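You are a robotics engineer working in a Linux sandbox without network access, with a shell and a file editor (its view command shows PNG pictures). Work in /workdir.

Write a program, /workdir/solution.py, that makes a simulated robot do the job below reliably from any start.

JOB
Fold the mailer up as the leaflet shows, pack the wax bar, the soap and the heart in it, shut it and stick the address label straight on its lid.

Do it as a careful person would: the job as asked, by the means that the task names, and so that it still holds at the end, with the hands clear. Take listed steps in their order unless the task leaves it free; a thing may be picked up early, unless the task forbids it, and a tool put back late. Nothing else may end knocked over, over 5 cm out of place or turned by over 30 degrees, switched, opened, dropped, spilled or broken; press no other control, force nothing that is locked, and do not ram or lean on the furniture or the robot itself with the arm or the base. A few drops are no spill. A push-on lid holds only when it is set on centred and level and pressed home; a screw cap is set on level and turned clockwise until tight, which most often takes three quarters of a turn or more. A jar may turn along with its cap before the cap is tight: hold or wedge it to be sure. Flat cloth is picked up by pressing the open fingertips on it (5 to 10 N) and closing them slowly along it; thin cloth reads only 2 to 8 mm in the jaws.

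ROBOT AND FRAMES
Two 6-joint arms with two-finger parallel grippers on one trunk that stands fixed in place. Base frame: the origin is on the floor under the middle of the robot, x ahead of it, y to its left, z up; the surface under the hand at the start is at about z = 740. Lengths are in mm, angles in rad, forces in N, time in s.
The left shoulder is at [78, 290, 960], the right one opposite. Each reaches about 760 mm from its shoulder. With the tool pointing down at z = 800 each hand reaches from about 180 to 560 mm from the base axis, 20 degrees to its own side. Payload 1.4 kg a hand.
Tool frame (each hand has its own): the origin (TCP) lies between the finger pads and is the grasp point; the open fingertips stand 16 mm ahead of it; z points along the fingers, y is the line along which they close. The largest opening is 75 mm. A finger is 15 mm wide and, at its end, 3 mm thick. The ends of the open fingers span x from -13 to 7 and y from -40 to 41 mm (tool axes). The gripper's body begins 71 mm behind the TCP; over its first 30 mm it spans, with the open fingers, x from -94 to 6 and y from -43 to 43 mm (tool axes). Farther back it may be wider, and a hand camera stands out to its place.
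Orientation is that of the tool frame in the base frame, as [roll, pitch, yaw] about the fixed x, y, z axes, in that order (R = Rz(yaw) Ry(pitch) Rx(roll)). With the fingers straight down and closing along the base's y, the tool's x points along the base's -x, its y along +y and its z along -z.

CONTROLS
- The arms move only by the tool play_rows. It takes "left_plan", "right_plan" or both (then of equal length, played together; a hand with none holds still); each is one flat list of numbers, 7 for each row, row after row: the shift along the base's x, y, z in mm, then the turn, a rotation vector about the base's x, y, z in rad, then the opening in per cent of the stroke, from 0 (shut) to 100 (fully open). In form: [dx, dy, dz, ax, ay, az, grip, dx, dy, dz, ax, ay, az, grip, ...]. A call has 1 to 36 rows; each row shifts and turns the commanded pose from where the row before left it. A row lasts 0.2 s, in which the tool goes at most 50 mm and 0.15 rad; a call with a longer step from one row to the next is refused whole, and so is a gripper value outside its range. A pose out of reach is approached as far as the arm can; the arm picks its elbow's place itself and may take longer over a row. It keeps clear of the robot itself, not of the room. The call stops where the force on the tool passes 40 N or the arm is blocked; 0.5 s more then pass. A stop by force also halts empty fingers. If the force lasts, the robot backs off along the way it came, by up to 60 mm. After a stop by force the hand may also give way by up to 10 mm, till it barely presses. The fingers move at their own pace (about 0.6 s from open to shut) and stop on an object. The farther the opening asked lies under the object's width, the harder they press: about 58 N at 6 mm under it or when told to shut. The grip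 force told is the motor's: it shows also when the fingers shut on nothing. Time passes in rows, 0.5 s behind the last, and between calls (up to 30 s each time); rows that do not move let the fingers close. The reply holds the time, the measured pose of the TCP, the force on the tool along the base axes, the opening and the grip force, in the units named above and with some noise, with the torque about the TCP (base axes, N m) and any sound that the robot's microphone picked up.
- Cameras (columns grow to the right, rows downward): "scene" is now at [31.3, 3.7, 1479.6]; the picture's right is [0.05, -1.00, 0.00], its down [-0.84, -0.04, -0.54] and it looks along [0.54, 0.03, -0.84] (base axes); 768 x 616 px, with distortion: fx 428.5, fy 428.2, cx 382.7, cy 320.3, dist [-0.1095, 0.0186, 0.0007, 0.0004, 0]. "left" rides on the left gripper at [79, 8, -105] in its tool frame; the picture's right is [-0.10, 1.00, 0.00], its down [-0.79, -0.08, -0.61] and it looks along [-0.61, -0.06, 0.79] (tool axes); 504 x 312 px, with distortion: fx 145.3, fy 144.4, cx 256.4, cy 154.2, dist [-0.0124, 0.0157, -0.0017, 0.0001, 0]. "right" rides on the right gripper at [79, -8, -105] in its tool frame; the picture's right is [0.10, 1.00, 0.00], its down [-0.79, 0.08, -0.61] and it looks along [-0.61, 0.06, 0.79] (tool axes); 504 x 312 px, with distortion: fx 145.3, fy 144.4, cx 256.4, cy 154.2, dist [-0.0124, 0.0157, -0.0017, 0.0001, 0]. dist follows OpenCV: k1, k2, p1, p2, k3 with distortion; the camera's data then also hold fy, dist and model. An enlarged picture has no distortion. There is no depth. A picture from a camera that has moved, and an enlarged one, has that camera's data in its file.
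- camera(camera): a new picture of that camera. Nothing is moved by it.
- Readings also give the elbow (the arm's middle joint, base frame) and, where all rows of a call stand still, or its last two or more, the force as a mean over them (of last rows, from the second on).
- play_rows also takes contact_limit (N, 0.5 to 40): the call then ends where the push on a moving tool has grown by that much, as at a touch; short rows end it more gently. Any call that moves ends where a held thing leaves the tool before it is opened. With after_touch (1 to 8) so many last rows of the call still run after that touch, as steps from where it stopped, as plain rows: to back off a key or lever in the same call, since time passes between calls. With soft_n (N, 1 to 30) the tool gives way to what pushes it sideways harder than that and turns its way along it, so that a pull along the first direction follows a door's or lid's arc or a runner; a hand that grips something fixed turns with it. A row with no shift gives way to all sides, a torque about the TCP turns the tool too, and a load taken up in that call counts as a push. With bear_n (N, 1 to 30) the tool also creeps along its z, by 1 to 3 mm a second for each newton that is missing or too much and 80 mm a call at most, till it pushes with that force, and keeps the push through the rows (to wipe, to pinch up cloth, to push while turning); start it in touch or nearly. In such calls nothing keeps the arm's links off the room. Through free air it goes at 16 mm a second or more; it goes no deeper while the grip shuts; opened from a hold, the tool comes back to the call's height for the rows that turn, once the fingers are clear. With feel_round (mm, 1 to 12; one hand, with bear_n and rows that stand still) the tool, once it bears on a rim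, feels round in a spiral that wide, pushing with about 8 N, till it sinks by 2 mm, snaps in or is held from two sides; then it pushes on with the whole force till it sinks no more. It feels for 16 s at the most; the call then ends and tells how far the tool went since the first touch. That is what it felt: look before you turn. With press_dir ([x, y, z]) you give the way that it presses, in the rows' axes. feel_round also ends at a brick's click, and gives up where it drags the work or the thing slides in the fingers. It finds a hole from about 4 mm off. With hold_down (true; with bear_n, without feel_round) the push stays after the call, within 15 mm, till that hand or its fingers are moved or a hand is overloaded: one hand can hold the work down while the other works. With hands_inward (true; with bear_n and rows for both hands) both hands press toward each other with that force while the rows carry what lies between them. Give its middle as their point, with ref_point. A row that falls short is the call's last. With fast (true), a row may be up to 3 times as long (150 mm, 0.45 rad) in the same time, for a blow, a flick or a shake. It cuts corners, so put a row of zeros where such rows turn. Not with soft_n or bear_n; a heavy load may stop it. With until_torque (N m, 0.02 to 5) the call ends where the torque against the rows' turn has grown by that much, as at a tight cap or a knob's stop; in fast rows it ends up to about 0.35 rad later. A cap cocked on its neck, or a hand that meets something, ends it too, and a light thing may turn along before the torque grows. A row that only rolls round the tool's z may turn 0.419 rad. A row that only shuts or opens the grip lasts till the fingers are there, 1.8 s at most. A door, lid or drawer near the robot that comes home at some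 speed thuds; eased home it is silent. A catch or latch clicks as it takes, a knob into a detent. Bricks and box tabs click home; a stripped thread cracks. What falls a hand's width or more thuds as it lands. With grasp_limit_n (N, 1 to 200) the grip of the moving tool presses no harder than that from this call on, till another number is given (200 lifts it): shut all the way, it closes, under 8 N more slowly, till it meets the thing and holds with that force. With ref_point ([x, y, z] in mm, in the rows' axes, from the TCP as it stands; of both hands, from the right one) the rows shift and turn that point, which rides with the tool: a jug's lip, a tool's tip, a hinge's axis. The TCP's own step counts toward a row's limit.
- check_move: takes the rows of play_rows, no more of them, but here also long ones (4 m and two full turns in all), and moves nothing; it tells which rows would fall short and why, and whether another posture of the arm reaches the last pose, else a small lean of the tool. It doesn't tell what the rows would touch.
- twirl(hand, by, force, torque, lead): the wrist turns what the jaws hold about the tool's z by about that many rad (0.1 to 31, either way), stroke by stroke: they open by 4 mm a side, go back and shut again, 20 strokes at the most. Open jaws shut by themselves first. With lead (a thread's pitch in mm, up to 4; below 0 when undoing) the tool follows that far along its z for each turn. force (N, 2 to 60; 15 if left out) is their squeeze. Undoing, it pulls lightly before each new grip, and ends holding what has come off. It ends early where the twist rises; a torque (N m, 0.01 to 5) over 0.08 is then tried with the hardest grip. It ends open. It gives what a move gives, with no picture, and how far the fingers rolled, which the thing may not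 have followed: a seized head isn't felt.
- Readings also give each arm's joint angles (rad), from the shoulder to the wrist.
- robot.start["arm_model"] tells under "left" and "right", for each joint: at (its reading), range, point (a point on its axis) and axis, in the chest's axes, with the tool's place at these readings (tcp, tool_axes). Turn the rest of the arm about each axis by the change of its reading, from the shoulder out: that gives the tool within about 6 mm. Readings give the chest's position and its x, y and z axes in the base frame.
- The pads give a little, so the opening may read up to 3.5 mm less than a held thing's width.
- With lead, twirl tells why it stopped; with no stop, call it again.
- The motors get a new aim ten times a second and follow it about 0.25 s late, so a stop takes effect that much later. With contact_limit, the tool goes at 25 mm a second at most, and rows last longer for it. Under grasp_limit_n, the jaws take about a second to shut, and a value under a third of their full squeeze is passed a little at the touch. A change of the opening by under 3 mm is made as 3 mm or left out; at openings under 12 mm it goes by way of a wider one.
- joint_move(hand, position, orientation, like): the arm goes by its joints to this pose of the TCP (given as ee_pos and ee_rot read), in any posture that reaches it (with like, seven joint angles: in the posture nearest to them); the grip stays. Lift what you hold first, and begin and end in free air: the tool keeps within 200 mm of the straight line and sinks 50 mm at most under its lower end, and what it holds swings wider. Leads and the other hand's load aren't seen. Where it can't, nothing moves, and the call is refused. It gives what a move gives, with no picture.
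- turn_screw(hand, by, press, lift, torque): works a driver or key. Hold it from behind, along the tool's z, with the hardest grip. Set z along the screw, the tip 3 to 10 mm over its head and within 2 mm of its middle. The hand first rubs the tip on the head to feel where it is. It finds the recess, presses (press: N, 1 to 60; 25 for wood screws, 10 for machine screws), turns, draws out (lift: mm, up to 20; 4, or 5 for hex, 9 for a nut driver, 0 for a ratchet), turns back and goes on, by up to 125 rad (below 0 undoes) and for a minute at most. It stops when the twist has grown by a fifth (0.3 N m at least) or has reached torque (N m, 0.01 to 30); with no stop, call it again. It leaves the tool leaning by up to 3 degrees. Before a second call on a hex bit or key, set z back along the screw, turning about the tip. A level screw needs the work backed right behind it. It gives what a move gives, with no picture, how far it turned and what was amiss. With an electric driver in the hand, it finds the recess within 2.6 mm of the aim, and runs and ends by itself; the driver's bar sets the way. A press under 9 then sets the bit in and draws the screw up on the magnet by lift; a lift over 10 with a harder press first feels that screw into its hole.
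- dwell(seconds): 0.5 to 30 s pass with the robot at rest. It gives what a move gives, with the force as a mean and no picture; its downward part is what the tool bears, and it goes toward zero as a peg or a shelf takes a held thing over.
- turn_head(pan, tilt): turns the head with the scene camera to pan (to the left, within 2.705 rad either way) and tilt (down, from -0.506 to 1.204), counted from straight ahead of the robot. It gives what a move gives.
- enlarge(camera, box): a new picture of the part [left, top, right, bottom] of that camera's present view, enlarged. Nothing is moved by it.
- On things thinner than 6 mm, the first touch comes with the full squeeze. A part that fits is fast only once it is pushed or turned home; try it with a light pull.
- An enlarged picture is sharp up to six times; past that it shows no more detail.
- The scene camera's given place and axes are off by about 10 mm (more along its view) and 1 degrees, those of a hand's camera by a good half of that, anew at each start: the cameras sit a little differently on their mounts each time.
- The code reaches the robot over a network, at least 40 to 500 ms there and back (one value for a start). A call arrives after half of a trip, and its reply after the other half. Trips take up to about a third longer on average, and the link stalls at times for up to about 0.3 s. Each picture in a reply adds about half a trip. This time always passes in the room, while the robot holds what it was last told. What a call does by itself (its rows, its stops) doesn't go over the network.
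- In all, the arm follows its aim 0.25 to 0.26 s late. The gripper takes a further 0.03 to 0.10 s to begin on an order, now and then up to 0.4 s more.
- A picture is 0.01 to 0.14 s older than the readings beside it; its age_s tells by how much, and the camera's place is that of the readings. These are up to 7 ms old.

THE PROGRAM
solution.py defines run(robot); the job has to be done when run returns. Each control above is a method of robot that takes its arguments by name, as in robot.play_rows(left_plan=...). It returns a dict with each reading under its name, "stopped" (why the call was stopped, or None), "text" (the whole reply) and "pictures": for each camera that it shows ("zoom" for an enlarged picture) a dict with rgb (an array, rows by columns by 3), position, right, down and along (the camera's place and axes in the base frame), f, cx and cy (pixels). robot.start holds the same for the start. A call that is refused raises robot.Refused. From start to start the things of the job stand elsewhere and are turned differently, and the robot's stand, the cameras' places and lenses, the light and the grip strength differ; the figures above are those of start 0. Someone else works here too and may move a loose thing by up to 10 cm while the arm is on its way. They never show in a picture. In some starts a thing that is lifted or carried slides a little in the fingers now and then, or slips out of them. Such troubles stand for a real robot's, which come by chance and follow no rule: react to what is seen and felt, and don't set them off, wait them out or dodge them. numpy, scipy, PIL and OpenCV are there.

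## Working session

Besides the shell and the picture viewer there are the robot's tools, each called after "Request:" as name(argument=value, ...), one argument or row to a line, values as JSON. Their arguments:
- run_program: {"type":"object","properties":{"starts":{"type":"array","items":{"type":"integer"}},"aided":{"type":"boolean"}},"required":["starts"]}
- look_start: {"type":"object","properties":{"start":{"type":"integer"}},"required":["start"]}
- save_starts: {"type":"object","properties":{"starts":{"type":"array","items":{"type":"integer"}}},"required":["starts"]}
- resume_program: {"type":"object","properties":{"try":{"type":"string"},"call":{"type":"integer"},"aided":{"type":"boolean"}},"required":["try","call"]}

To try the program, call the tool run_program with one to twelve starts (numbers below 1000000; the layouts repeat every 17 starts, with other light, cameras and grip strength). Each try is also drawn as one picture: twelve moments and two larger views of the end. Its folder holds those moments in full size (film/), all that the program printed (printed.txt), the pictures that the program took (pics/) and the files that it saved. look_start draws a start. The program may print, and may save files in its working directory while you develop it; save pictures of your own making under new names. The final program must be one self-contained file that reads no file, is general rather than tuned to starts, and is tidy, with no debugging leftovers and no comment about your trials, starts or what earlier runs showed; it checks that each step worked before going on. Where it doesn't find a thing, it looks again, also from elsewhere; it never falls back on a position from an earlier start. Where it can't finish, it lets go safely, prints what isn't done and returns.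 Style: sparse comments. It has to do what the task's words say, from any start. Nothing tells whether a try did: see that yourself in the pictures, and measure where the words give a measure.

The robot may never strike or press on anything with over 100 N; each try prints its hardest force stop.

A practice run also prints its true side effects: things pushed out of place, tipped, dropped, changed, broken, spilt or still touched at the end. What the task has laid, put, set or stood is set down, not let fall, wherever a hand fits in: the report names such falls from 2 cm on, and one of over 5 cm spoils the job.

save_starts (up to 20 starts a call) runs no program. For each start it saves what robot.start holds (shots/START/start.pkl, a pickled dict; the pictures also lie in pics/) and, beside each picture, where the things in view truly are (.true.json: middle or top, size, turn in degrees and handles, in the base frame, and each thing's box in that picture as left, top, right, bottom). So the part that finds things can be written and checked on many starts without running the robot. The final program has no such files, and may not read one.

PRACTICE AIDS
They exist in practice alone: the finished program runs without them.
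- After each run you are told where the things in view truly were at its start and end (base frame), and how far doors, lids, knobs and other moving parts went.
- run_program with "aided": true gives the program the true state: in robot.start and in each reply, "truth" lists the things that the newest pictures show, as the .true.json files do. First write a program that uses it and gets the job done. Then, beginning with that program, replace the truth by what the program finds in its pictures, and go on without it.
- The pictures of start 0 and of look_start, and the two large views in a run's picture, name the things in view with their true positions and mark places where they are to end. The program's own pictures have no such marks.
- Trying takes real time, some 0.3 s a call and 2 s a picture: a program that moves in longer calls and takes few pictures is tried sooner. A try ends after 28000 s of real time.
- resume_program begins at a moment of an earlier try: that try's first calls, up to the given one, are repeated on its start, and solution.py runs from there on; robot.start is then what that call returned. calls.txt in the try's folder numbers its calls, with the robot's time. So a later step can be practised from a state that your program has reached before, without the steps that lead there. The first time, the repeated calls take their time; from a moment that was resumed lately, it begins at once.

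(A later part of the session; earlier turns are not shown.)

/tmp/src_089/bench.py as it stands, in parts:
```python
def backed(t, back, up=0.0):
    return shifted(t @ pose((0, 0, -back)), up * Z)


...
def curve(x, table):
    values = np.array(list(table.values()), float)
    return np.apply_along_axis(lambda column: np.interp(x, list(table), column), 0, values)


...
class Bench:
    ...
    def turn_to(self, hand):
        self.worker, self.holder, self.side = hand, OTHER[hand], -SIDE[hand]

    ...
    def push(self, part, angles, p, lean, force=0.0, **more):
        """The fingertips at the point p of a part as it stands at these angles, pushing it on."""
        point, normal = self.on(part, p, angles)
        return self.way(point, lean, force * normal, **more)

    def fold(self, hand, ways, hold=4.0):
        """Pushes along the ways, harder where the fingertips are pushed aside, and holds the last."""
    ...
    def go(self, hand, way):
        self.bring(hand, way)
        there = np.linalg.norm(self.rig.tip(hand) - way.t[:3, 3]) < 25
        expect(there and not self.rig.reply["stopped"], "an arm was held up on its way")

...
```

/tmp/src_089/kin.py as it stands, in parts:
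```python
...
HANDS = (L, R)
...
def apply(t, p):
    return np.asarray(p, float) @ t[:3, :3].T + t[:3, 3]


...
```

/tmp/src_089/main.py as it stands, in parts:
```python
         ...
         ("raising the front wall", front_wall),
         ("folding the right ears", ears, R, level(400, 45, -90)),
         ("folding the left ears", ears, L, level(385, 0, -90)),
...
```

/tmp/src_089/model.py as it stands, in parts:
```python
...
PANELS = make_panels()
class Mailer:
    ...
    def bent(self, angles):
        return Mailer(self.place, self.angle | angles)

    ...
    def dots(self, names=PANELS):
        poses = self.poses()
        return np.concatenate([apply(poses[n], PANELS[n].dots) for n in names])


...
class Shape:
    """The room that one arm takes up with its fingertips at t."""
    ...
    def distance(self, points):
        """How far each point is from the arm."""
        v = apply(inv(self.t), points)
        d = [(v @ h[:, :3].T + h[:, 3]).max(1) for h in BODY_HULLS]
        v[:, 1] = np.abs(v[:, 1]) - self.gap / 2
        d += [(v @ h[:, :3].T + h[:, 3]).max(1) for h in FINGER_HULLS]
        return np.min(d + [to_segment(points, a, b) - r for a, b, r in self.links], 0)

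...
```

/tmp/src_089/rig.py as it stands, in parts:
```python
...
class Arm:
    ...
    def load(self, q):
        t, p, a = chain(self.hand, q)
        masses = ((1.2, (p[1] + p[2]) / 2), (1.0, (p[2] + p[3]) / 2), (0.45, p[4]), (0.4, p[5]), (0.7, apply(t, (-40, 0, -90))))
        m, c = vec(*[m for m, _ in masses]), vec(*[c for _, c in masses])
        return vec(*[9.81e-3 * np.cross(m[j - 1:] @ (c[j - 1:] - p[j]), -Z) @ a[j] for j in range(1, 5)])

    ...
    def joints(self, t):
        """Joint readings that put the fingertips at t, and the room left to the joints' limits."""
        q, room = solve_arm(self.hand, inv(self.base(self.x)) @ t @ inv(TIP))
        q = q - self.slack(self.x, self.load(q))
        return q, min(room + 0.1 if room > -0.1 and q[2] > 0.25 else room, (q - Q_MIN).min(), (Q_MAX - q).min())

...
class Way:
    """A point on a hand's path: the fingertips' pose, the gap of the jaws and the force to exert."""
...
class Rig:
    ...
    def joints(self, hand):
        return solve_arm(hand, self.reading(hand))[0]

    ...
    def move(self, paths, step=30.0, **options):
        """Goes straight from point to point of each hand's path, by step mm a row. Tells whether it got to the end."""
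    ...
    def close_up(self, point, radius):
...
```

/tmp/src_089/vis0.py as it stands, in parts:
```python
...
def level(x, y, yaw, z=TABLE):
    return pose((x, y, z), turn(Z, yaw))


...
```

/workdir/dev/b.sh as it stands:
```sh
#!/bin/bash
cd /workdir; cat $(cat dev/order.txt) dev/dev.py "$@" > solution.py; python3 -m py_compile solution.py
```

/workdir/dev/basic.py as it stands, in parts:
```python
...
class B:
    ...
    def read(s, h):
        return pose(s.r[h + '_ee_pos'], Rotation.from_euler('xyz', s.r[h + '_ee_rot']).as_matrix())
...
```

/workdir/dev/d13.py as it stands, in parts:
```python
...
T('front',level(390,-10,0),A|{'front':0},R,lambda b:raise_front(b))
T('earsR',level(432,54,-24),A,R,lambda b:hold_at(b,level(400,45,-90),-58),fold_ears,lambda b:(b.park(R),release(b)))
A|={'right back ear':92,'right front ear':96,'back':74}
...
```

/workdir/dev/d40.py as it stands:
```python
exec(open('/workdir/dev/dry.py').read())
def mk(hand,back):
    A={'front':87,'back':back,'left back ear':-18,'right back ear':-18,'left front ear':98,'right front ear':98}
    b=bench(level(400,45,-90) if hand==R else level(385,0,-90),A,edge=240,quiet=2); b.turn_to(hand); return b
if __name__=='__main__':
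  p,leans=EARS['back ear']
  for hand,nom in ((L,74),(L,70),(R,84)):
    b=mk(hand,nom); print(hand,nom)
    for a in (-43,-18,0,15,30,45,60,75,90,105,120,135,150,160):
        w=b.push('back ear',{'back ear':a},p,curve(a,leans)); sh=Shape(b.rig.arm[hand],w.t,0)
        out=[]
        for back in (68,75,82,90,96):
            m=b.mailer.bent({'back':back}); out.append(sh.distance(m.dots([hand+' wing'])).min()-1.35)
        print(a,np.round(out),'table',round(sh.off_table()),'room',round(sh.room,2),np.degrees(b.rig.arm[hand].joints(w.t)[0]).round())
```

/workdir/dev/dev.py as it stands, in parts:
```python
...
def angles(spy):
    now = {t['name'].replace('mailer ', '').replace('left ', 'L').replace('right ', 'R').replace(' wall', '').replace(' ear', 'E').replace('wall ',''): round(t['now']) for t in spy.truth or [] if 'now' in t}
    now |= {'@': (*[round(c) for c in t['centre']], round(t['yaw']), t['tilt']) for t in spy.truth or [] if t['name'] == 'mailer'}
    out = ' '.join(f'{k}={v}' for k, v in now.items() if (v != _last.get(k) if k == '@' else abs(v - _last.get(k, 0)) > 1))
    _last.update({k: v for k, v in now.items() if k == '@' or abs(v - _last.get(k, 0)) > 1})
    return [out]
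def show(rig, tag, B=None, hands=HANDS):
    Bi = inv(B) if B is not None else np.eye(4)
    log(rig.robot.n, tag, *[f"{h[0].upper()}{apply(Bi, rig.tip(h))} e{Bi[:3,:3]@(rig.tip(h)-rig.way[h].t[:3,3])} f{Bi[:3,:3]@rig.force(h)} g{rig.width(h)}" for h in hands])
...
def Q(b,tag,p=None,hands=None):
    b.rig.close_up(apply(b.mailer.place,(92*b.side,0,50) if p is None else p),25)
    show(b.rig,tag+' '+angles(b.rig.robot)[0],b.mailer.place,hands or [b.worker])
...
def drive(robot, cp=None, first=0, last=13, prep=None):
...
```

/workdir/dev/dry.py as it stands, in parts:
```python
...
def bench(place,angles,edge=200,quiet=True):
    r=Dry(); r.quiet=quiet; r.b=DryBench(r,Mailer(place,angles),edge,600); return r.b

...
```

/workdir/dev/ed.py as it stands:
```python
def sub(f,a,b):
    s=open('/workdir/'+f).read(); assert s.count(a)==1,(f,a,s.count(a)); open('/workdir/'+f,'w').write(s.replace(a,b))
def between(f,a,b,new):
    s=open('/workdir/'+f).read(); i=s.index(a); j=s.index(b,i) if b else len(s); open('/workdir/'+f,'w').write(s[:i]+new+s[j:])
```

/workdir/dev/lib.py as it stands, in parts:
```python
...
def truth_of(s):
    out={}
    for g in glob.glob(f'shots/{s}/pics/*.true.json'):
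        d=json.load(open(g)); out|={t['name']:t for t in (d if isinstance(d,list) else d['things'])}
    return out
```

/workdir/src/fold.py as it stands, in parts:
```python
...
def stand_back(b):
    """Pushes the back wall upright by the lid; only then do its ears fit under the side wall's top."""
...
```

```bash
cd /workdir && cat > dev/d46.py <<'EOF'
__name__='x'
exec(open('/workdir/dev/d40.py').read())
import itertools
A={'front':87,'back':70,'left back ear':93,'right back ear':92,'left front ear':98,'right front ear':96}
b=bench(level(400,0,-90),A,edge=240,quiet=2); b.turn_to(L); arm=b.rig.arm[L]
half={'left outer':50,'left top':49,'left inner':4}
names=['lid','tuck','left wing','back','left back ear']; flap=['left outer','left top','left inner']
out=[]
for py,lx,ly,sp,lag in itertools.product((150,175,200),(55,65,75),(-20,-10,0,10),(-90,-70,-45,0),(8,12,16)):
    def at(a): return b.push('lid',{'back':a},(78,py,-1),(lx,ly,sp)).t
    room=clear=99
    for back in (67,74):
        d=b.mailer.bent({'back':back}).dots(names)
        for k in (0,30,60,85):
            sh=Shape(arm,backed(at(back-lag),k),0); room=min(room,sh.room*100)
            if room<15: break
            clear=min(clear,sh.distance(d).min()-1.35)
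        if room<15 or clear<6: break
    if room<15 or clear<6: continue
    fl=min(Shape(arm,backed(at(a),k),0).distance(b.mailer.bent(half).dots(flap)).min()-1.35 for a,k in ((70,85),(80,85),(80,40),(91,0)))
    sh=Shape(arm,at(91),0); m=b.mailer.bent({'back':91})
    out.append((round(clear),round(room),round(fl),py,lx,ly,sp,lag,{n:round(sh.distance(m.dots([n])).min()-1.35) for n in names}))
for o in sorted(out,key=lambda o:-min(o[0],o[2],o[1]/2))[:25]: print(o)
for s in range(17):
    T=truth_of(s); T=T.values() if isinstance(T,dict) else T
    print([(t['name'],t.get('centre')) for t in T if 'feeder' in t['name'] or 'dispenser' in t['name']],end=' ')
EOF
python3 dev/d46.py
```

```text
(11, 39, 29, 200, 65, -10, -90, 16, {'lid': -2, 'tuck': 25, 'left wing': -5, 'back': 70, 'left back ear': 77})
(12, 21, 22, 200, 75, -10, -90, 16, {'lid': -2, 'tuck': 29, 'left wing': -6, 'back': 72, 'left back ear': 77})
(10, 57, 36, 200, 55, -10, -90, 16, {'lid': -3, 'tuck': 19, 'left wing': -6, 'back': 71, 'left back ear': 75})
(6, 19, 7, 175, 65, 0, -90, 16, {'lid': -2, 'tuck': 37, 'left wing': -5, 'back': 47, 'left back ear': 55})
[('label feeder', [501.0, -385.0, 777.0])] [] [] [] [] [('label feeder', [394.0, -495.0, 777.0])] [('label feeder', [544.0, -389.0, 777.0])] [] [] [] [('label feeder', [477.0, -400.0, 777.0])] [] [] [] [('label feeder', [635.0, -374.0, 777.0])] [] [] 
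```

```bash
cd /workdir && python3 - <<'EOF'
exec(open('dev/ed.py').read())
between('src/fold.py','def stand_back','def roll_side','''def stand_back(b):
    """Pushes the back wall upright by the lid; only then do its ears fit under the side wall's top."""
    rig, hand, back = b.rig, b.worker, b.mailer.angle["back"]

    def at(angle, force=0.0):
        return b.push("lid", {"back": angle}, (76, 200, -1), (58, curve(angle, {55: -10, 85: -5}), -90), force)

    b.go(hand, Way(backed(at(back - 16).t, 90), 0))
    rig.move({hand: at(back - 16)}, 12); Q(b, 'behind', (60 * b.side, 60, 100))
    rig.move({hand: [at(back - 5, 0.3), at(88, 0.8), at(88, 0.8)]}, 6); Q(b, 'stand', (60 * b.side, 60, 100))
    rig.move({hand: [at(73), backed(at(73).t, 90)]}, 12); Q(b, 'stood', (60 * b.side, 60, 100))


''')
EOF
cat > dev/d47.py <<'EOF'
__name__='x'
exec(open('/workdir/dev/d40.py').read())
import json,glob
A={'front':87,'back':70,'left back ear':93,'right back ear':92,'left front ear':98,'right front ear':96}
half={'left outer':50,'left top':49,'left inner':4}
for back,more in ((66,{}),(72,{}),(83,half),(72,half|{'left wing':55})):
    b=bench(level(400,0,-90),A|more|{'back':back},edge=240,quiet=2); b.turn_to(L)
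    def at(angle): return b.push("lid", {"back": angle}, (76, 200, -1), (58, curve(angle, {55: -10, 85: -5}), -90)).t
    for tag,wall,ts in (('in',back,[backed(at(back-16),k) for k in (90,60,30,0)]),('stand',90,[at(88)]),('out',85,[backed(at(73),k) for k in (90,60,30,0)])):
        m=b.mailer.bent({'back':wall}); sh=[Shape(b.rig.arm[L],t,0) for t in ts]
        d={n:round(min(s.distance(m.dots([n])).min() for s in sh)-1.35) for n in PANELS}
        print(back,tag,{n:v for n,v in d.items() if v<30},round(min(s.room for s in sh),2),round(np.degrees(min(b.rig.arm[L].joints(t)[0][2] for t in ts))))
for s in range(17):
    for f in glob.glob(f'/workdir/shots/{s}/pics/*.true.json'):
        T=json.load(open(f)); T=T if isinstance(T,list) else sum([v for v in T.values() if isinstance(v,list)],[])
        t=[t for t in T if isinstance(t,dict) and 'feeder' in t.get('name','')]
        if t: print(s,{k:t[0][k] for k in ('centre','size','yaw') if k in t[0]}); break
EOF
python3 dev/d47.py
```

```text
66 in {'lid': 18, 'tuck': 28, 'left wing': 9} 0.52 63
66 stand {'lid': -1, 'tuck': 20, 'left wing': -3} 0.56 90
66 out {'lid': 18, 'tuck': 25, 'left wing': 17} 0.51 74
72 in {'lid': 20, 'tuck': 27, 'left wing': 14} 0.52 67
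72 stand {'lid': -1, 'tuck': 20, 'left wing': -3} 0.56 90
72 out {'lid': 18, 'tuck': 25, 'left wing': 17} 0.51 74
83 in {'lid': 25, 'left wing': 23} 0.52 71
83 stand {'lid': -1, 'tuck': 20, 'left wing': -3} 0.56 90
83 out {'lid': 18, 'tuck': 25, 'left wing': 17} 0.51 74
72 in {'lid': 20, 'tuck': 27, 'left wing': 20} 0.52 67
72 stand {'lid': -1, 'tuck': 20, 'left wing': -1} 0.56 90
72 out {'lid': 18, 'tuck': 25, 'left wing': 18} 0.51 74
0 {'centre': [501.0, -385.0, 777.0], 'size': [120.0, 118.0, 75.0], 'yaw': -90.0}
5 {'centre': [394.0, -495.0, 777.0], 'size': [120.0, 118.0, 75.0], 'yaw': -85.0}
6 {'centre': [544.0, -389.0, 777.0], 'size': [120.0, 118.0, 75.0], 'yaw': -93.0}
10 {'centre': [477.0, -400.0, 777.0], 'size': [120.0, 118.0, 75.0], 'yaw': -79.0}
14 {'centre': [635.0, -374.0, 777.0], 'size': [120.0, 118.0, 75.0], 'yaw': -56.0}
```

```bash
cd /workdir && sed -i 's/("folding the right ears", ears, R, level(400, 45, -90))/("folding the right ears", ears, R, level(400, 55, -90))/' src/main.py && sed -i 's/level(400,45,-90)/level(400,55,-90)/g' dev/d13.py && python3 dev/d13.py 'ears|wallL' && cat > dev/e90.py <<'EOF'
def snap(rig,p,rad=200,tag=''): pass
def hsnap(rig,h,box=None): pass
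def Q(b,tag,p=None,hands=None):
    if tag in ('touch','back ear','rest','behind','stand','stood') and p is not None:
        b.rig.close_up(apply(b.mailer.place,(70*b.side,60,80)),130); tag+=' '+angles(b.rig.robot)[0]
    show(b.rig,tag,b.mailer.place,hands or HANDS)
def run(robot): drive(robot,None,0,5)
EOF
dev/b.sh dev/e90.py
```

```text
earsR 0 : L:front -8
earsR 1 : R:tuck -16, R feeder -12, R:right front ear -4, L:front -4, R:right back ear -4, R:lid -2
earsR 2 : L:front -4
earsL 0 : R:front -8, R:right front ear -0
earsL 1 : L:left front ear -4, R:front -4, L:left back ear -4
earsL 2 : R:front -4
wallL 0 : R:front -7
wallL 1 : L:left wing -10, R:front -4, L:lid -3
wallL 2 : L:left inner -6, R:front -4
wallL 3 : L:left inner -22, L:left front ear -11, L:left outer -4, R:front -4, L:left back ear -3, apart -2, L:left top -2
wallL 4 : 
```

Request:
run_program(
  starts=[80,95,87,97,66,93,100,101,102,103,104,105],
  aided=true,
)

```text
start 80: the program ran to its end; ended at 641 s after 317 calls; force stops 0; side effects: none; picture: runs/090_start80/film.png
truly, at the start (base frame, mm): mailer middle [423.0, 71.0, 741.0], turned -116.0 degrees; wax bar middle [403.0, 400.0, 748.0], turned 97.0 degrees; mailer inside top [426.0, 70.0, 743.0], turned -116.0 degrees; soap middle [519.0, 449.0, 748.0], turned 68.0 degrees; heart middle [590.0, 315.0, 748.0], turned -78.0 degrees; address label middle [386.0, -350.0, 815.0], turned -126.0 degrees; mailer right front ear middle [290.0, 1.0, 741.0], turned to -0.0 degrees (shut 90.0, open 0.0); mailer right wall top middle [351.0, -77.0, 741.0], turned to 0.0 degrees (shut 90.0, open 0.0); mailer left front ear middle [395.0, 219.0, 741.0], turned to -0.0 degrees (shut 90.0, open 0.0); mailer right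 inner wall middle [337.0, -108.0, 741.0], turned to 0.0 degrees (shut 90.0, open 0.0); mailer right outer wall middle [367.0, -46.0, 741.0], turned to -0.0 degrees (shut 90.0, open 0.0); mailer front wall middle [341.0, 110.0, 741.0], turned to 0.0 degrees (shut 90.0, open 0.0); mailer right back ear middle [451.0, -76.0, 741.0], turned to 0.0 degrees (shut 90.0, open 0.0); mailer left outer wall middle [479.0, 189.0, 741.0], turned to -0.0 degrees (shut 90.0, open 0.0); mailer left wall top middle [494.0, 220.0, 741.0], turned to 0.0 degrees (shut 90.0, open 0.0); mailer left inner wall middle [509.0, 251.0, 741.0], turned to 0.0 degrees (shut 90.0, open 0.0)
truly, at the end (base frame, mm): mailer middle [403.0, 11.0, 741.0], turned -89.0 degrees; wax bar middle [358.0, 466.0, 748.0], turned -150.0 degrees; mailer inside top [407.0, 11.0, 743.0], turned -89.0 degrees; soap middle [519.0, 449.0, 748.0], turned 68.0 degrees; heart middle [616.0, 427.0, 748.0], turned -79.0 degrees; address label middle [386.0, -350.0, 815.0], turned -126.0 degrees; label feeder middle [420.0, -374.0, 777.0], turned -126.0 degrees; mailer right inner wall middle [408.0, -188.0, 743.0], turned to 0.1 degrees (shut 90.0, open 0.0); mailer right wall top middle [407.0, -154.0, 742.0], turned to 0.2 degrees (shut 90.0, open 0.0); mailer left lid wing middle [463.0, 123.0, 863.0], turned to 0.7 degrees (shut 90.0, open 0.0); mailer left wall top middle [401.0, 106.0, 804.0], turned to 91.0 degrees (shut 90.0, open 0.0); mailer left front ear middle [367.0, 105.0, 773.0], turned to 89.6 degrees (shut 90.0, open 0.0); mailer right lid wing middle [468.0, -98.0, 863.0], turned to 0.0 degrees (shut 90.0, open 0.0); mailer right outer wall middle [406.0, -119.0, 742.0], turned to 0.5 degrees (shut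 90.0, open 0.0); mailer right front ear middle [371.0, -84.0, 773.0], turned to 90.1 degrees (shut 90.0, open 0.0); mailer left outer wall middle [401.0, 110.0, 773.0], turned to 89.6 degrees (shut 90.0, open 0.0)
truly, parts that move: mailer right front ear turns from 90 (shut) to 0 (open) degrees: -0 at the start, -0 to 161.7 on the way, 90.1 at the end; mailer right wall top turns from 90 (shut) to 0 (open) degrees: 0 at the start, 0 to 0.2 on the way, 0.2 at the end; mailer left front ear turns from 90 (shut) to 0 (open) degrees: -0 at the start, -0 to 167.1 on the way, 89.6 at the end; mailer right inner wall turns from 90 (shut) to 0 (open) degrees: 0 at the start, 0 to 0.1 on the way, 0.1 at the end; mailer right outer wall turns from 90 (shut) to 0 (open) degrees: -0 at the start, -0 to 4.1 on the way, 0.5 at the end; mailer front wall turns from 90 (shut) to 0 (open) degrees: 0 at the start, 0 to 132.6 on the way, 87.7 at the end; mailer right back ear turns from 90 (shut) to 0 (open) degrees: 0 at the start, -56.5 to 155.5 on the way, 90.6 at the end; mailer left outer wall turns from 90 (shut) to 0 (open) degrees: -0 at the start, -0 to 90.6 on the way, 89.6 at the end

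start 95: the program ran to its end; ended at 665 s after 336 calls; force stops 0; side effects: none; picture: runs/090_start95/film.png
truly, at the start (base frame, mm): mailer middle [456.0, -146.0, 741.0], turned 42.0 degrees; wax bar middle [503.0, 406.0, 748.0], turned -159.0 degrees; mailer inside top [453.0, -143.0, 743.0], turned 42.0 degrees; soap middle [525.0, 119.0, 748.0], turned -34.0 degrees; heart middle [564.0, 238.0, 748.0], turned -161.0 degrees; address label middle [437.0, -408.0, 815.0], turned -79.0 degrees; mailer left back ear middle [306.0, -160.0, 741.0], turned to 0.0 degrees (shut 90.0, open 0.0); mailer left lid wing middle [254.0, -85.0, 741.0], turned to 0.0 degrees (shut 90.0, open 0.0); mailer left outer wall middle [359.0, -233.0, 741.0], turned to -0.0 degrees (shut 90.0, open 0.0); mailer left wall top middle [333.0, -256.0, 741.0], turned to 0.0 degrees (shut 90.0, open 0.0); mailer back wall middle [396.0, -78.0, 741.0], turned to -0.0 degrees (shut 90.0, open 0.0); mailer left inner wall middle [307.0, -279.0, 741.0], turned to 0.0 degrees (shut 90.0, open 0.0); mailer lid middle [337.0, -12.0, 741.0], turned to -0.0 degrees (shut 90.0, open 0.0); mailer left front ear middle [425.0, -293.0, 741.0], turned to -0.0 degrees (shut 90.0, open 0.0); mailer tuck flap middle [280.0, 52.0, 741.0], turned to -0.0 degrees (shut 90.0, open 0.0); mailer front wall middle [516.0, -213.0, 741.0], turned to 0.0 degrees (shut 90.0, open 0.0)
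truly, at the end (base frame, mm): mailer middle [391.0, -1.0, 741.0], turned -91.0 degrees; wax bar middle [547.0, 454.0, 748.0], turned -162.0 degrees; mailer inside top [395.0, -1.0, 743.0], turned -91.0 degrees; soap middle [358.0, 456.0, 748.0], turned 28.0 degrees; heart middle [554.0, 371.0, 748.0], turned -125.0 degrees; address label middle [437.0, -408.0, 815.0], turned -79.0 degrees; label feeder middle [477.0, -400.0, 777.0], turned -79.0 degrees; mailer right inner wall middle [389.0, -200.0, 742.0], turned to 0.0 degrees (shut 90.0, open 0.0); mailer right wall top middle [389.0, -166.0, 742.0], turned to 0.2 degrees (shut 90.0, open 0.0); mailer left lid wing middle [455.0, 108.0, 863.0], turned to 0.6 degrees (shut 90.0, open 0.0); mailer right lid wing middle [453.0, -112.0, 863.0], turned to 0.0 degrees (shut 90.0, open 0.0); mailer left wall top middle [392.0, 94.0, 805.0], turned to 89.9 degrees (shut 90.0, open 0.0); mailer left front ear middle [358.0, 94.0, 773.0], turned to 89.5 degrees (shut 90.0, open 0.0); mailer right outer wall middle [390.0, -131.0, 742.0], turned to 0.5 degrees (shut 90.0, open 0.0); mailer right front ear middle [356.0, -94.0, 773.0], turned to 95.0 degrees (shut 90.0, open 0.0); mailer left outer wall middle [392.0, 97.0, 773.0], turned to 89.5 degrees (shut 90.0, open 0.0)
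truly, parts that move: mailer left back ear turns from 90 (shut) to 0 (open) degrees: 0 at the start, -51 to 158.3 on the way, 89.5 at the end; mailer left lid wing turns from 90 (shut) to 0 (open) degrees: 0 at the start, 0 to 0.6 on the way, 0.6 at the end; mailer left outer wall turns from 90 (shut) to 0 (open) degrees: -0 at the start, -0 to 90.7 on the way, 89.5 at the end; mailer left wall top turns from 90 (shut) to 0 (open) degrees: 0 at the start, -0.1 to 96.9 on the way, 89.9 at the end; mailer back wall turns from 90 (shut) to 0 (open) degrees: -0 at the start, -0 to 152.9 on the way, 88 at the end; mailer left inner wall turns from 90 (shut) to 0 (open) degrees: 0 at the start, 0 to 110.8 on the way, 89.5 at the end; mailer lid turns from 90 (shut) to 0 (open) degrees: -0 at the start, -7.7 to 11.6 on the way, 0.1 at the end; mailer left front ear turns from 90 (shut) to 0 (open) degrees: -0 at the start, -6.1 to 169.1 on the way, 89.5 at the end

start 87: the program ran to its end; ended at 852 s after 375 calls; force stops 0; side effects: none; picture: runs/090_start87/film.png
truly, at the start (base frame, mm): mailer middle [341.0, -151.0, 741.0], turned -111.0 degrees; wax bar middle [430.0, 287.0, 748.0], turned 74.0 degrees; mailer inside top [344.0, -153.0, 743.0], turned -111.0 degrees; soap middle [629.0, 174.0, 748.0], turned 175.0 degrees; heart middle [536.0, 133.0, 748.0], turned -67.0 degrees; address label middle [305.0, -453.0, 815.0], turned -78.0 degrees; mailer front wall middle [256.0, -119.0, 741.0], turned to 0.0 degrees (shut 90.0, open 0.0); mailer right front ear middle [214.0, -232.0, 741.0], turned to -0.0 degrees (shut 90.0, open 0.0); mailer right outer wall middle [294.0, -273.0, 741.0], turned to -0.0 degrees (shut 90.0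, open 0.0); mailer back wall middle [425.0, -184.0, 741.0], turned to -0.0 degrees (shut 90.0, open 0.0); mailer left front ear middle [301.0, -6.0, 741.0], turned to -0.0 degrees (shut 90.0, open 0.0); mailer right wall top middle [281.0, -305.0, 741.0], turned to 0.0 degrees (shut 90.0, open 0.0); mailer left outer wall middle [387.0, -30.0, 741.0], turned to -0.0 degrees (shut 90.0, open 0.0); mailer right back ear middle [380.0, -296.0, 741.0], turned to 0.0 degrees (shut 90.0, open 0.0); mailer right inner wall middle [269.0, -337.0, 741.0], turned to 0.0 degrees (shut 90.0, open 0.0); mailer left wall top middle [400.0, 3.0, 741.0], turned to 0.0 degrees (shut 90.0, open 0.0)
truly, at the end (base frame, mm): mailer middle [395.0, 0.0, 741.0], turned -90.0 degrees; wax bar middle [551.0, 459.0, 748.0], turned 17.0 degrees; mailer inside top [399.0, 0.0, 743.0], turned -90.0 degrees; soap middle [552.0, 368.0, 748.0], turned -171.0 degrees; heart middle [350.0, 454.0, 748.0], turned -68.0 degrees; address label middle [305.0, -453.0, 815.0], turned -78.0 degrees; label feeder middle [345.0, -445.0, 777.0], turned -78.0 degrees; mailer right inner wall middle [394.0, -199.0, 743.0], turned to 0.1 degrees (shut 90.0, open 0.0); mailer right wall top middle [394.0, -165.0, 742.0], turned to 0.5 degrees (shut 90.0, open 0.0); mailer left lid wing middle [458.0, 110.0, 863.0], turned to 0.6 degrees (shut 90.0, open 0.0); mailer right lid wing middle [457.0, -111.0, 863.0], turned to 0.1 degrees (shut 90.0, open 0.0); mailer left wall top middle [395.0, 95.0, 804.0], turned to 91.6 degrees (shut 90.0, open 0.0); mailer left front ear middle [362.0, 95.0, 773.0], turned to 89.6 degrees (shut 90.0, open 0.0); mailer right outer wall middle [394.0, -130.0, 742.0], turned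 to 0.6 degrees (shut 90.0, open 0.0); mailer right front ear middle [361.0, -92.0, 773.0], turned to 95.3 degrees (shut 90.0, open 0.0); mailer left outer wall middle [395.0, 99.0, 773.0], turned to 89.6 degrees (shut 90.0, open 0.0)
truly, parts that move: mailer front wall turns from 90 (shut) to 0 (open) degrees: 0 at the start, 0 to 135.9 on the way, 87.8 at the end; mailer right front ear turns from 90 (shut) to 0 (open) degrees: -0 at the start, -2.9 to 163.2 on the way, 95.3 at the end; mailer right outer wall turns from 90 (shut) to 0 (open) degrees: -0 at the start, -0.4 to 3.7 on the way, 0.6 at the end; mailer back wall turns from 90 (shut) to 0 (open) degrees: -0 at the start, -0 to 152.4 on the way, 88 at the end; mailer left front ear turns from 90 (shut) to 0 (open) degrees: -0 at the start, -2.9 to 168.2 on the way, 89.6 at the end; mailer right wall top turns from 90 (shut) to 0 (open) degrees: 0 at the start, 0 to 0.5 on the way, 0.5 at the end; mailer left outer wall turns from 90 (shut) to 0 (open) degrees: -0 at the start, -0 to 90.7 on the way, 89.6 at the end; mailer right back ear turns from 90 (shut) to 0 (open) degrees: 0 at the start, -49.3 to 157.1 on the way, 92.3 at the end
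Trouble: an ear doesn't stay in

start 97: the program ran to its end; ended at 671 s after 324 calls; force stops 1, the hardest at 40 N; side effects: none; picture: runs/090_start97/film.png
truly, at the start (base frame, mm): mailer middle [423.0, 71.0, 741.0], turned -116.0 degrees; wax bar middle [403.0, 400.0, 748.0], turned 97.0 degrees; mailer inside top [426.0, 70.0, 743.0], turned -116.0 degrees; soap middle [519.0, 449.0, 748.0], turned 68.0 degrees; heart middle [590.0, 315.0, 748.0], turned -78.0 degrees; address label middle [386.0, -350.0, 815.0], turned -126.0 degrees; mailer right front ear middle [290.0, 1.0, 741.0], turned to -0.0 degrees (shut 90.0, open 0.0); mailer right wall top middle [351.0, -77.0, 741.0], turned to 0.0 degrees (shut 90.0, open 0.0); mailer right outer wall middle [367.0, -46.0, 741.0], turned to -0.0 degrees (shut 90.0, open 0.0); mailer right inner wall middle [337.0, -108.0, 741.0], turned to 0.0 degrees (shut 90.0, open 0.0); mailer left front ear middle [395.0, 219.0, 741.0], turned to -0.0 degrees (shut 90.0, open 0.0); mailer front wall middle [341.0, 110.0, 741.0], turned to 0.0 degrees (shut 90.0, open 0.0); mailer right back ear middle [451.0, -76.0, 741.0], turned to 0.0 degrees (shut 90.0, open 0.0); mailer left inner wall middle [509.0, 251.0, 741.0], turned to 0.0 degrees (shut 90.0, open 0.0); mailer left wall top middle [494.0, 220.0, 741.0], turned to 0.0 degrees (shut 90.0, open 0.0); mailer left outer wall middle [479.0, 189.0, 741.0], turned to -0.0 degrees (shut 90.0, open 0.0)
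truly, at the end (base frame, mm): mailer middle [402.0, 9.0, 741.0], turned -89.0 degrees; wax bar middle [357.0, 466.0, 748.0], turned -150.0 degrees; mailer inside top [406.0, 10.0, 743.0], turned -89.0 degrees; soap middle [519.0, 449.0, 748.0], turned 68.0 degrees; heart middle [614.0, 425.0, 748.0], turned -77.0 degrees; address label middle [386.0, -350.0, 815.0], turned -126.0 degrees; label feeder middle [420.0, -374.0, 777.0], turned -126.0 degrees; mailer right inner wall middle [407.0, -190.0, 742.0], turned to 0.1 degrees (shut 90.0, open 0.0); mailer right wall top middle [406.0, -155.0, 742.0], turned to 0.3 degrees (shut 90.0, open 0.0); mailer right lid wing middle [468.0, -99.0, 863.0], turned to 0.0 degrees (shut 90.0, open 0.0); mailer left lid wing middle [462.0, 121.0, 863.0], turned to 0.8 degrees (shut 90.0, open 0.0); mailer left wall top middle [400.0, 105.0, 804.0], turned to 90.8 degrees (shut 90.0, open 0.0); mailer right outer wall middle [405.0, -121.0, 742.0], turned to 0.4 degrees (shut 90.0, open 0.0); mailer left front ear middle [366.0, 104.0, 773.0], turned to 89.8 degrees (shut 90.0, open 0.0); mailer right front ear middle [371.0, -85.0, 773.0], turned to 93.3 degrees (shut 90.0, open 0.0); mailer left outer wall middle [400.0, 108.0, 773.0], turned to 89.6 degrees (shut 90.0, open 0.0)
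truly, parts that move: mailer right front ear turns from 90 (shut) to 0 (open) degrees: -0 at the start, -4.8 to 161.9 on the way, 93.3 at the end; mailer right wall top turns from 90 (shut) to 0 (open) degrees: 0 at the start, 0 to 0.3 on the way, 0.3 at the end; mailer right outer wall turns from 90 (shut) to 0 (open) degrees: -0 at the start, -0 to 3.7 on the way, 0.4 at the end; mailer right inner wall turns from 90 (shut) to 0 (open) degrees: 0 at the start, 0 to 0.1 on the way, 0.1 at the end; mailer left front ear turns from 90 (shut) to 0 (open) degrees: -0 at the start, -4.8 to 170.5 on the way, 89.8 at the end; mailer front wall turns from 90 (shut) to 0 (open) degrees: 0 at the start, 0 to 137.1 on the way, 87.8 at the end; mailer right back ear turns from 90 (shut) to 0 (open) degrees: 0 at the start, -52.6 to 157.8 on the way, 92 at the end; mailer left inner wall turns from 90 (shut) to 0 (open) degrees: 0 at the start, 0 to 107 on the way, 88.5 at the end

start 66: the program ran to its end; ended at 689 s after 346 calls; force stops 0; side effects: none; picture: runs/090_start66/film.png
truly, at the start (base frame, mm): mailer middle [478.0, -89.0, 741.0], turned -35.0 degrees; wax bar middle [375.0, 274.0, 748.0], turned 34.0 degrees; mailer inside top [481.0, -86.0, 743.0], turned -35.0 degrees; soap middle [558.0, 378.0, 748.0], turned 45.0 degrees; heart middle [648.0, 253.0, 748.0], turned 164.0 degrees; address label middle [412.0, -371.0, 815.0], turned -126.0 degrees; mailer left front ear middle [328.0, -92.0, 741.0], turned to -0.0 degrees (shut 90.0, open 0.0); mailer front wall middle [426.0, -163.0, 741.0], turned to 0.0 degrees (shut 90.0, open 0.0); mailer left outer wall middle [372.0, -14.0, 741.0], turned to 0.0 degrees (shut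 90.0, open 0.0); mailer left inner wall middle [316.0, 26.0, 741.0], turned to 0.0 degrees (shut 90.0, open 0.0); mailer left back ear middle [431.0, 54.0, 741.0], turned to 0.0 degrees (shut 90.0, open 0.0); mailer left lid wing middle [492.0, 122.0, 741.0], turned to 0.0 degrees (shut 90.0, open 0.0); mailer left wall top middle [344.0, 6.0, 741.0], turned to -0.0 degrees (shut 90.0, open 0.0); mailer right front ear middle [526.0, -232.0, 741.0], turned to -0.0 degrees (shut 90.0, open 0.0); mailer back wall middle [531.0, -15.0, 741.0], turned to -0.0 degrees (shut 90.0, open 0.0); label feeder middle [446.0, -394.0, 777.0], turned -126.0 degrees
truly, at the end (base frame, mm): mailer middle [399.0, 3.0, 741.0], turned -90.0 degrees; wax bar middle [462.0, 465.0, 748.0], turned 22.0 degrees; mailer inside top [403.0, 3.0, 743.0], turned -90.0 degrees; soap middle [558.0, 378.0, 748.0], turned 45.0 degrees; heart middle [353.0, 466.0, 748.0], turned 160.0 degrees; address label middle [412.0, -371.0, 815.0], turned -126.0 degrees; label feeder middle [446.0, -394.0, 777.0], turned -126.0 degrees; mailer right inner wall middle [400.0, -196.0, 743.0], turned to 0.0 degrees (shut 90.0, open 0.0); mailer right wall top middle [399.0, -162.0, 742.0], turned to 0.0 degrees (shut 90.0, open 0.0); mailer right front ear middle [365.0, -98.0, 772.0], turned to 75.7 degrees (shut 90.0, open 0.0); mailer right lid wing middle [462.0, -107.0, 863.0], turned to 0.0 degrees (shut 90.0, open 0.0); mailer right outer wall middle [399.0, -127.0, 742.0], turned to 0.6 degrees (shut 90.0, open 0.0); mailer left lid wing middle [461.0, 114.0, 863.0], turned to 0.2 degrees (shut 90.0, open 0.0); mailer left wall top middle [398.0, 98.0, 805.0], turned to 89.3 degrees (shut 90.0, open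 0.0); mailer left front ear middle [364.0, 98.0, 772.0], turned to 89.5 degrees (shut 90.0, open 0.0); mailer left outer wall middle [398.0, 102.0, 773.0], turned to 89.5 degrees (shut 90.0, open 0.0)
truly, parts that move: mailer left front ear turns from 90 (shut) to 0 (open) degrees: -0 at the start, -1.5 to 165.1 on the way, 89.5 at the end; mailer front wall turns from 90 (shut) to 0 (open) degrees: 0 at the start, 0 to 135 on the way, 88.4 at the end; mailer left outer wall turns from 90 (shut) to 0 (open) degrees: 0 at the start, 0 to 90.6 on the way, 89.5 at the end; mailer left inner wall turns from 90 (shut) to 0 (open) degrees: 0 at the start, 0 to 110.4 on the way, 90 at the end; mailer left back ear turns from 90 (shut) to 0 (open) degrees: 0 at the start, -45 to 154.9 on the way, 89.5 at the end; mailer left lid wing turns from 90 (shut) to 0 (open) degrees: 0 at the start, 0 to 0.3 on the way, 0.2 at the end; mailer left wall top turns from 90 (shut) to 0 (open) degrees: -0 at the start, -0 to 99 on the way, 89.3 at the end; mailer right front ear turns from 90 (shut) to 0 (open) degrees: -0 at the start, -1.5 to 161.6 on the way, 75.7 at the end
Trouble: an arm was held up on its way

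start 93: the program ran to its end; ended at 689 s after 341 calls; force stops 0; side effects: none; picture: runs/090_start93/film.png
truly, at the start (base frame, mm): mailer middle [425.0, 112.0, 741.0], turned 169.0 degrees; wax bar middle [229.0, 258.0, 748.0], turned 154.0 degrees; mailer inside top [424.0, 108.0, 743.0], turned 169.0 degrees; soap middle [326.0, 401.0, 748.0], turned 155.0 degrees; heart middle [485.0, 354.0, 748.0], turned 171.0 degrees; address label middle [312.0, -362.0, 815.0], turned -90.0 degrees; mailer right back ear middle [289.0, 47.0, 741.0], turned to 0.0 degrees (shut 90.0, open 0.0); mailer right lid wing middle [282.0, -44.0, 741.0], turned to 0.0 degrees (shut 90.0, open 0.0); mailer right front ear middle [323.0, 222.0, 741.0], turned to -0.0 degrees (shut 90.0, open 0.0); mailer right wall top middle [263.0, 143.0, 741.0], turned to 0.0 degrees (shut 90.0, open 0.0); mailer right outer wall middle [298.0, 137.0, 741.0], turned to -0.0 degrees (shut 90.0, open 0.0); mailer right inner wall middle [230.0, 150.0, 741.0], turned to 0.0 degrees (shut 90.0, open 0.0); mailer back wall middle [408.0, 23.0, 741.0], turned to -0.0 degrees (shut 90.0, open 0.0); mailer lid middle [391.0, -64.0, 741.0], turned to -0.0 degrees (shut 90.0, open 0.0); mailer front wall middle [442.0, 200.0, 741.0], turned to 0.0 degrees (shut 90.0, open 0.0); mailer tuck flap middle [375.0, -148.0, 741.0], turned to -0.0 degrees (shut 90.0, open 0.0)
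truly, at the end (base frame, mm): mailer middle [405.0, 5.0, 741.0], turned -89.0 degrees; wax bar middle [368.0, 461.0, 748.0], turned 169.0 degrees; mailer inside top [409.0, 5.0, 743.0], turned -89.0 degrees; soap middle [550.0, 462.0, 748.0], turned -160.0 degrees; heart middle [571.0, 374.0, 748.0], turned 98.0 degrees; address label middle [312.0, -362.0, 815.0], turned -90.0 degrees; label feeder middle [353.0, -361.0, 777.0], turned -90.0 degrees; mailer right inner wall middle [407.0, -194.0, 742.0], turned to -0.0 degrees (shut 90.0, open 0.0); mailer right wall top middle [407.0, -160.0, 742.0], turned to 0.1 degrees (shut 90.0, open 0.0); mailer left lid wing middle [466.0, 116.0, 863.0], turned to 1.1 degrees (shut 90.0, open 0.0); mailer right lid wing middle [469.0, -105.0, 863.0], turned to 0.0 degrees (shut 90.0, open 0.0); mailer left wall top middle [404.0, 100.0, 804.0], turned to 91.9 degrees (shut 90.0, open 0.0); mailer left front ear middle [370.0, 100.0, 773.0], turned to 89.6 degrees (shut 90.0, open 0.0); mailer right outer wall middle [406.0, -125.0, 742.0], turned to 0.2 degrees (shut 90.0, open 0.0); mailer right front ear middle [372.0, -88.0, 773.0], turned to 94.0 degrees (shut 90.0, open 0.0); mailer left outer wall middle [404.0, 104.0, 773.0], turned to 89.6 degrees (shut 90.0, open 0.0)
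truly, parts that move: mailer right back ear turns from 90 (shut) to 0 (open) degrees: 0 at the start, -24.8 to 158.7 on the way, 92.5 at the end; mailer right lid wing turns from 90 (shut) to 0 (open) degrees: 0 at the start, 0 to 0.1 on the way, 0 at the end; mailer right front ear turns from 90 (shut) to 0 (open) degrees: -0 at the start, -0 to 162 on the way, 94 at the end; mailer right wall top turns from 90 (shut) to 0 (open) degrees: 0 at the start, 0 to 0.2 on the way, 0.1 at the end; mailer right outer wall turns from 90 (shut) to 0 (open) degrees: -0 at the start, -0 to 3.4 on the way, 0.2 at the end; mailer right inner wall turns from 90 (shut) to 0 (open) degrees: 0 at the start, 0 to 0 on the way, -0 at the end; mailer back wall turns from 90 (shut) to 0 (open) degrees: -0 at the start, -0 to 153 on the way, 88 at the end; mailer lid turns from 90 (shut) to 0 (open) degrees: -0 at the start, -8 to 11.6 on the way, 0.6 at the end

start 100: the program ran to its end; ended at 586 s after 266 calls; force stops 0; side effects: none; picture: runs/090_start100/film.png
truly, at the start (base frame, mm): mailer middle [478.0, -89.0, 741.0], turned -35.0 degrees; wax bar middle [375.0, 274.0, 748.0], turned 34.0 degrees; mailer inside top [481.0, -86.0, 743.0], turned -35.0 degrees; soap middle [558.0, 378.0, 748.0], turned 45.0 degrees; heart middle [648.0, 253.0, 748.0], turned 164.0 degrees; address label middle [412.0, -371.0, 815.0], turned -126.0 degrees; label feeder middle [446.0, -394.0, 777.0], turned -126.0 degrees; mailer front wall middle [426.0, -163.0, 741.0], turned to 0.0 degrees (shut 90.0, open 0.0); mailer right front ear middle [526.0, -232.0, 741.0], turned to -0.0 degrees (shut 90.0, open 0.0); mailer left front ear middle [328.0, -92.0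, 741.0], turned to -0.0 degrees (shut 90.0, open 0.0)
truly, at the end (base frame, mm): mailer middle [380.0, 0.0, 741.0], turned -88.0 degrees; wax bar middle [463.0, 462.0, 748.0], turned 22.0 degrees; mailer inside top [384.0, 1.0, 743.0], turned -88.0 degrees; soap middle [558.0, 378.0, 748.0], turned 45.0 degrees; heart middle [360.0, 468.0, 748.0], turned 159.0 degrees; address label middle [412.0, -371.0, 815.0], turned -126.0 degrees; label feeder middle [446.0, -394.0, 777.0], turned -126.0 degrees; mailer right inner wall middle [386.0, -199.0, 743.0], turned to -0.0 degrees (shut 90.0, open 0.0); mailer left inner wall middle [374.0, 200.0, 742.0], turned to -0.0 degrees (shut 90.0, open 0.0); mailer right wall top middle [385.0, -164.0, 742.0], turned to -0.0 degrees (shut 90.0, open 0.0); mailer left wall top middle [375.0, 165.0, 742.0], turned to -0.0 degrees (shut 90.0, open 0.0); mailer right front ear middle [341.0, -102.0, 777.0], turned to 76.7 degrees (shut 90.0, open 0.0); mailer right outer wall middle [384.0, -129.0, 742.0], turned to 0.6 degrees (shut 90.0, open 0.0); mailer left outer wall middle [376.0, 130.0, 742.0], turned to 0.0 degrees (shut 90.0, open 0.0); mailer left front ear middle [336.0, 91.0, 777.0], turned to 96.3 degrees (shut 90.0, open 0.0); mailer left lid wing middle [473.0, 114.0, 857.0], turned to -0.0 degrees (shut 90.0, open 0.0)
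truly, parts that move: mailer front wall turns from 90 (shut) to 0 (open) degrees: 0 at the start, 0 to 133.4 on the way, 75.8 at the end; mailer right front ear turns from 90 (shut) to 0 (open) degrees: -0 at the start, -0.1 to 164.2 on the way, 76.7 at the end; mailer left front ear turns from 90 (shut) to 0 (open) degrees: -0 at the start, -0.1 to 165.4 on the way, 96.3 at the end; mailer left outer wall turns from 90 (shut) to 0 (open) degrees: 0 at the start, 0 to 0.7 on the way, 0 at the end; mailer left back ear turns from 90 (shut) to 0 (open) degrees: 0 at the start, -40.8 to 0 on the way, -13.7 at the end; mailer left wall top turns from 90 (shut) to 0 (open) degrees: -0 at the start, -0 to -0 on the way, -0 at the end; mailer back wall turns from 90 (shut) to 0 (open) degrees: -0 at the start, -0 to 150.2 on the way, 72.4 at the end; mailer left inner wall turns from 90 (shut) to 0 (open) degrees: 0 at the start, 0 to 0 on the way, -0 at the end
Trouble: an arm was held up on its way
Trouble: an arm was held up on its way
Trouble: an arm was held up on its way
Trouble: an arm was held up on its way

start 101: the program ran to its end; ended at 1304 s after 559 calls; force stops 0; side effects: none; picture: runs/090_start101/film.png
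truly, at the start (base frame, mm): mailer middle [440.0, -240.0, 741.0], turned 32.0 degrees; wax bar middle [362.0, 147.0, 748.0], turned -152.0 degrees; mailer inside top [438.0, -236.0, 743.0], turned 32.0 degrees; soap middle [234.0, 158.0, 748.0], turned 97.0 degrees; heart middle [501.0, 98.0, 748.0], turned -107.0 degrees; address label middle [459.0, -469.0, 815.0], turned -84.0 degrees; mailer left back ear middle [290.0, -227.0, 741.0], turned to 0.0 degrees (shut 90.0, open 0.0); mailer left outer wall middle [330.0, -308.0, 741.0], turned to -0.0 degrees (shut 90.0, open 0.0); mailer back wall middle [393.0, -163.0, 741.0], turned to -0.0 degrees (shut 90.0, open 0.0); mailer left wall top middle [300.0, -326.0, 741.0], turned to 0.0 degrees (shut 90.0, open 0.0); mailer left lid wing middle [252.0, -144.0, 741.0], turned to 0.0 degrees (shut 90.0, open 0.0); mailer left inner wall middle [271.0, -344.0, 741.0], turned to 0.0 degrees (shut 90.0, open 0.0); mailer lid middle [346.0, -87.0, 741.0], turned to -0.0 degrees (shut 90.0, open 0.0); mailer left front ear middle [384.0, -379.0, 741.0], turned to -0.0 degrees (shut 90.0, open 0.0); mailer front wall middle [488.0, -317.0, 741.0], turned to 0.0 degrees (shut 90.0, open 0.0); mailer tuck flap middle [301.0, -14.0, 741.0], turned to -0.0 degrees (shut 90.0, open 0.0)
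truly, at the end (base frame, mm): mailer middle [407.0, -13.0, 741.0], turned -92.0 degrees; wax bar middle [578.0, 353.0, 748.0], turned -174.0 degrees; mailer inside top [411.0, -13.0, 743.0], turned -92.0 degrees; soap middle [576.0, 442.0, 748.0], turned -162.0 degrees; heart middle [378.0, 444.0, 748.0], turned -65.0 degrees; address label middle [459.0, -469.0, 815.0], turned -84.0 degrees; label feeder middle [500.0, -464.0, 777.0], turned -84.0 degrees; mailer right inner wall middle [401.0, -212.0, 742.0], turned to 0.1 degrees (shut 90.0, open 0.0); mailer right wall top middle [402.0, -178.0, 742.0], turned to 0.2 degrees (shut 90.0, open 0.0); mailer right lid wing middle [466.0, -125.0, 863.0], turned to 0.0 degrees (shut 90.0, open 0.0); mailer left lid wing middle [471.0, 95.0, 863.0], turned to 0.9 degrees (shut 90.0, open 0.0); mailer right outer wall middle [403.0, -143.0, 742.0], turned to 0.0 degrees (shut 90.0, open 0.0); mailer right front ear middle [371.0, -105.0, 772.0], turned to 94.5 degrees (shut 90.0, open 0.0); mailer left wall top middle [409.0, 82.0, 804.0], turned to 92.5 degrees (shut 90.0, open 0.0); mailer left front ear middle [376.0, 83.0, 772.0], turned to 89.5 degrees (shut 90.0, open 0.0); mailer left outer wall middle [409.0, 85.0, 773.0], turned to 89.6 degrees (shut 90.0, open 0.0)
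truly, parts that move: mailer left back ear turns from 90 (shut) to 0 (open) degrees: 0 at the start, -38.1 to 158.4 on the way, 89.5 at the end; mailer left outer wall turns from 90 (shut) to 0 (open) degrees: -0 at the start, -0 to 90.6 on the way, 89.6 at the end; mailer back wall turns from 90 (shut) to 0 (open) degrees: -0 at the start, -0 to 149.5 on the way, 88.6 at the end; mailer left wall top turns from 90 (shut) to 0 (open) degrees: 0 at the start, 0 to 98.8 on the way, 92.5 at the end; mailer left lid wing turns from 90 (shut) to 0 (open) degrees: 0 at the start, 0 to 1.4 on the way, 0.9 at the end; mailer left inner wall turns from 90 (shut) to 0 (open) degrees: 0 at the start, 0 to 105.2 on the way, 86.8 at the end; mailer lid turns from 90 (shut) to 0 (open) degrees: -0 at the start, -2.7 to 11.5 on the way, -0.2 at the end; mailer left front ear turns from 90 (shut) to 0 (open) degrees: -0 at the start, -4.5 to 165.1 on the way, 89.5 at the end
Trouble: the tabs haven't clicked home
Trouble: the tabs haven't clicked home
Trouble: the tabs haven't clicked home
Trouble: the tabs haven't clicked home

start 102: the program ran to its end; ended at 599 s after 316 calls; force stops 0; side effects: none; picture: runs/090_start102/film.png
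truly, at the start (base frame, mm): mailer middle [479.0, -118.0, 741.0], turned -10.0 degrees; wax bar middle [322.0, 362.0, 748.0], turned 64.0 degrees; mailer inside top [480.0, -114.0, 743.0], turned -10.0 degrees; soap middle [368.0, 249.0, 748.0], turned 149.0 degrees; heart middle [612.0, 395.0, 748.0], turned 148.0 degrees; address label middle [460.0, -385.0, 815.0], turned -90.0 degrees; mailer left lid wing middle [402.0, 79.0, 741.0], turned to 0.0 degrees (shut 90.0, open 0.0); label feeder middle [501.0, -385.0, 777.0], turned -90.0 degrees; mailer left back ear middle [376.0, -9.0, 741.0], turned to 0.0 degrees (shut 90.0, open 0.0); mailer tuck flap middle [526.0, 142.0, 741.0], turned to -0.0 degrees (shut 90.0, open 0.0); mailer lid middle [511.0, 59.0, 741.0], turned to -0.0 degrees (shut 90.0, open 0.0); mailer left inner wall middle [283.0, -83.0, 741.0], turned to 0.0 degrees (shut 90.0, open 0.0); mailer left front ear middle [344.0, -184.0, 741.0], turned to -0.0 degrees (shut 90.0, open 0.0); mailer left wall top middle [317.0, -89.0, 741.0], turned to 0.0 degrees (shut 90.0, open 0.0); mailer left outer wall middle [351.0, -95.0, 741.0], turned to -0.0 degrees (shut 90.0, open 0.0); mailer back wall middle [495.0, -29.0, 741.0], turned to -0.0 degrees (shut 90.0, open 0.0)
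truly, at the end (base frame, mm): mailer middle [403.0, -9.0, 741.0], turned -91.0 degrees; wax bar middle [481.0, 447.0, 748.0], turned 20.0 degrees; mailer inside top [407.0, -9.0, 743.0], turned -91.0 degrees; soap middle [381.0, 448.0, 748.0], turned -154.0 degrees; heart middle [612.0, 395.0, 748.0], turned 148.0 degrees; address label middle [460.0, -385.0, 815.0], turned -90.0 degrees; label feeder middle [501.0, -385.0, 777.0], turned -90.0 degrees; mailer right inner wall middle [398.0, -208.0, 742.0], turned to -0.0 degrees (shut 90.0, open 0.0); mailer right wall top middle [399.0, -174.0, 742.0], turned to -0.0 degrees (shut 90.0, open 0.0); mailer right lid wing middle [463.0, -121.0, 863.0], turned to 0.0 degrees (shut 90.0, open 0.0); mailer left lid wing middle [468.0, 100.0, 863.0], turned to 0.9 degrees (shut 90.0, open 0.0); mailer left wall top middle [405.0, 86.0, 804.0], turned to 90.5 degrees (shut 90.0, open 0.0); mailer right outer wall middle [400.0, -139.0, 742.0], turned to 0.5 degrees (shut 90.0, open 0.0); mailer left front ear middle [371.0, 87.0, 773.0], turned to 89.5 degrees (shut 90.0, open 0.0); mailer right front ear middle [367.0, -101.0, 773.0], turned to 94.0 degrees (shut 90.0, open 0.0); mailer left outer wall middle [405.0, 89.0, 773.0], turned to 89.5 degrees (shut 90.0, open 0.0)
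truly, parts that move: mailer left lid wing turns from 90 (shut) to 0 (open) degrees: 0 at the start, 0 to 1 on the way, 0.9 at the end; mailer left back ear turns from 90 (shut) to 0 (open) degrees: 0 at the start, -39 to 160.5 on the way, 89.5 at the end; mailer tuck flap turns from 90 (shut) to 0 (open) degrees: -0 at the start, -0.9 to 3.6 on the way, -0.6 at the end; mailer lid turns from 90 (shut) to 0 (open) degrees: -0 at the start, -3.1 to 11.8 on the way, 0.5 at the end; mailer left inner wall turns from 90 (shut) to 0 (open) degrees: 0 at the start, 0 to 110.1 on the way, 88.8 at the end; mailer left front ear turns from 90 (shut) to 0 (open) degrees: -0 at the start, -0 to 164.2 on the way, 89.5 at the end; mailer left wall top turns from 90 (shut) to 0 (open) degrees: 0 at the start, 0 to 98.6 on the way, 90.5 at the end; mailer left outer wall turns from 90 (shut) to 0 (open) degrees: -0 at the start, -0 to 90.6 on the way, 89.5 at the end

start 103: the program ran to its end; ended at 892 s after 381 calls; force stops 0; side effects: none; picture: runs/090_start103/film.png
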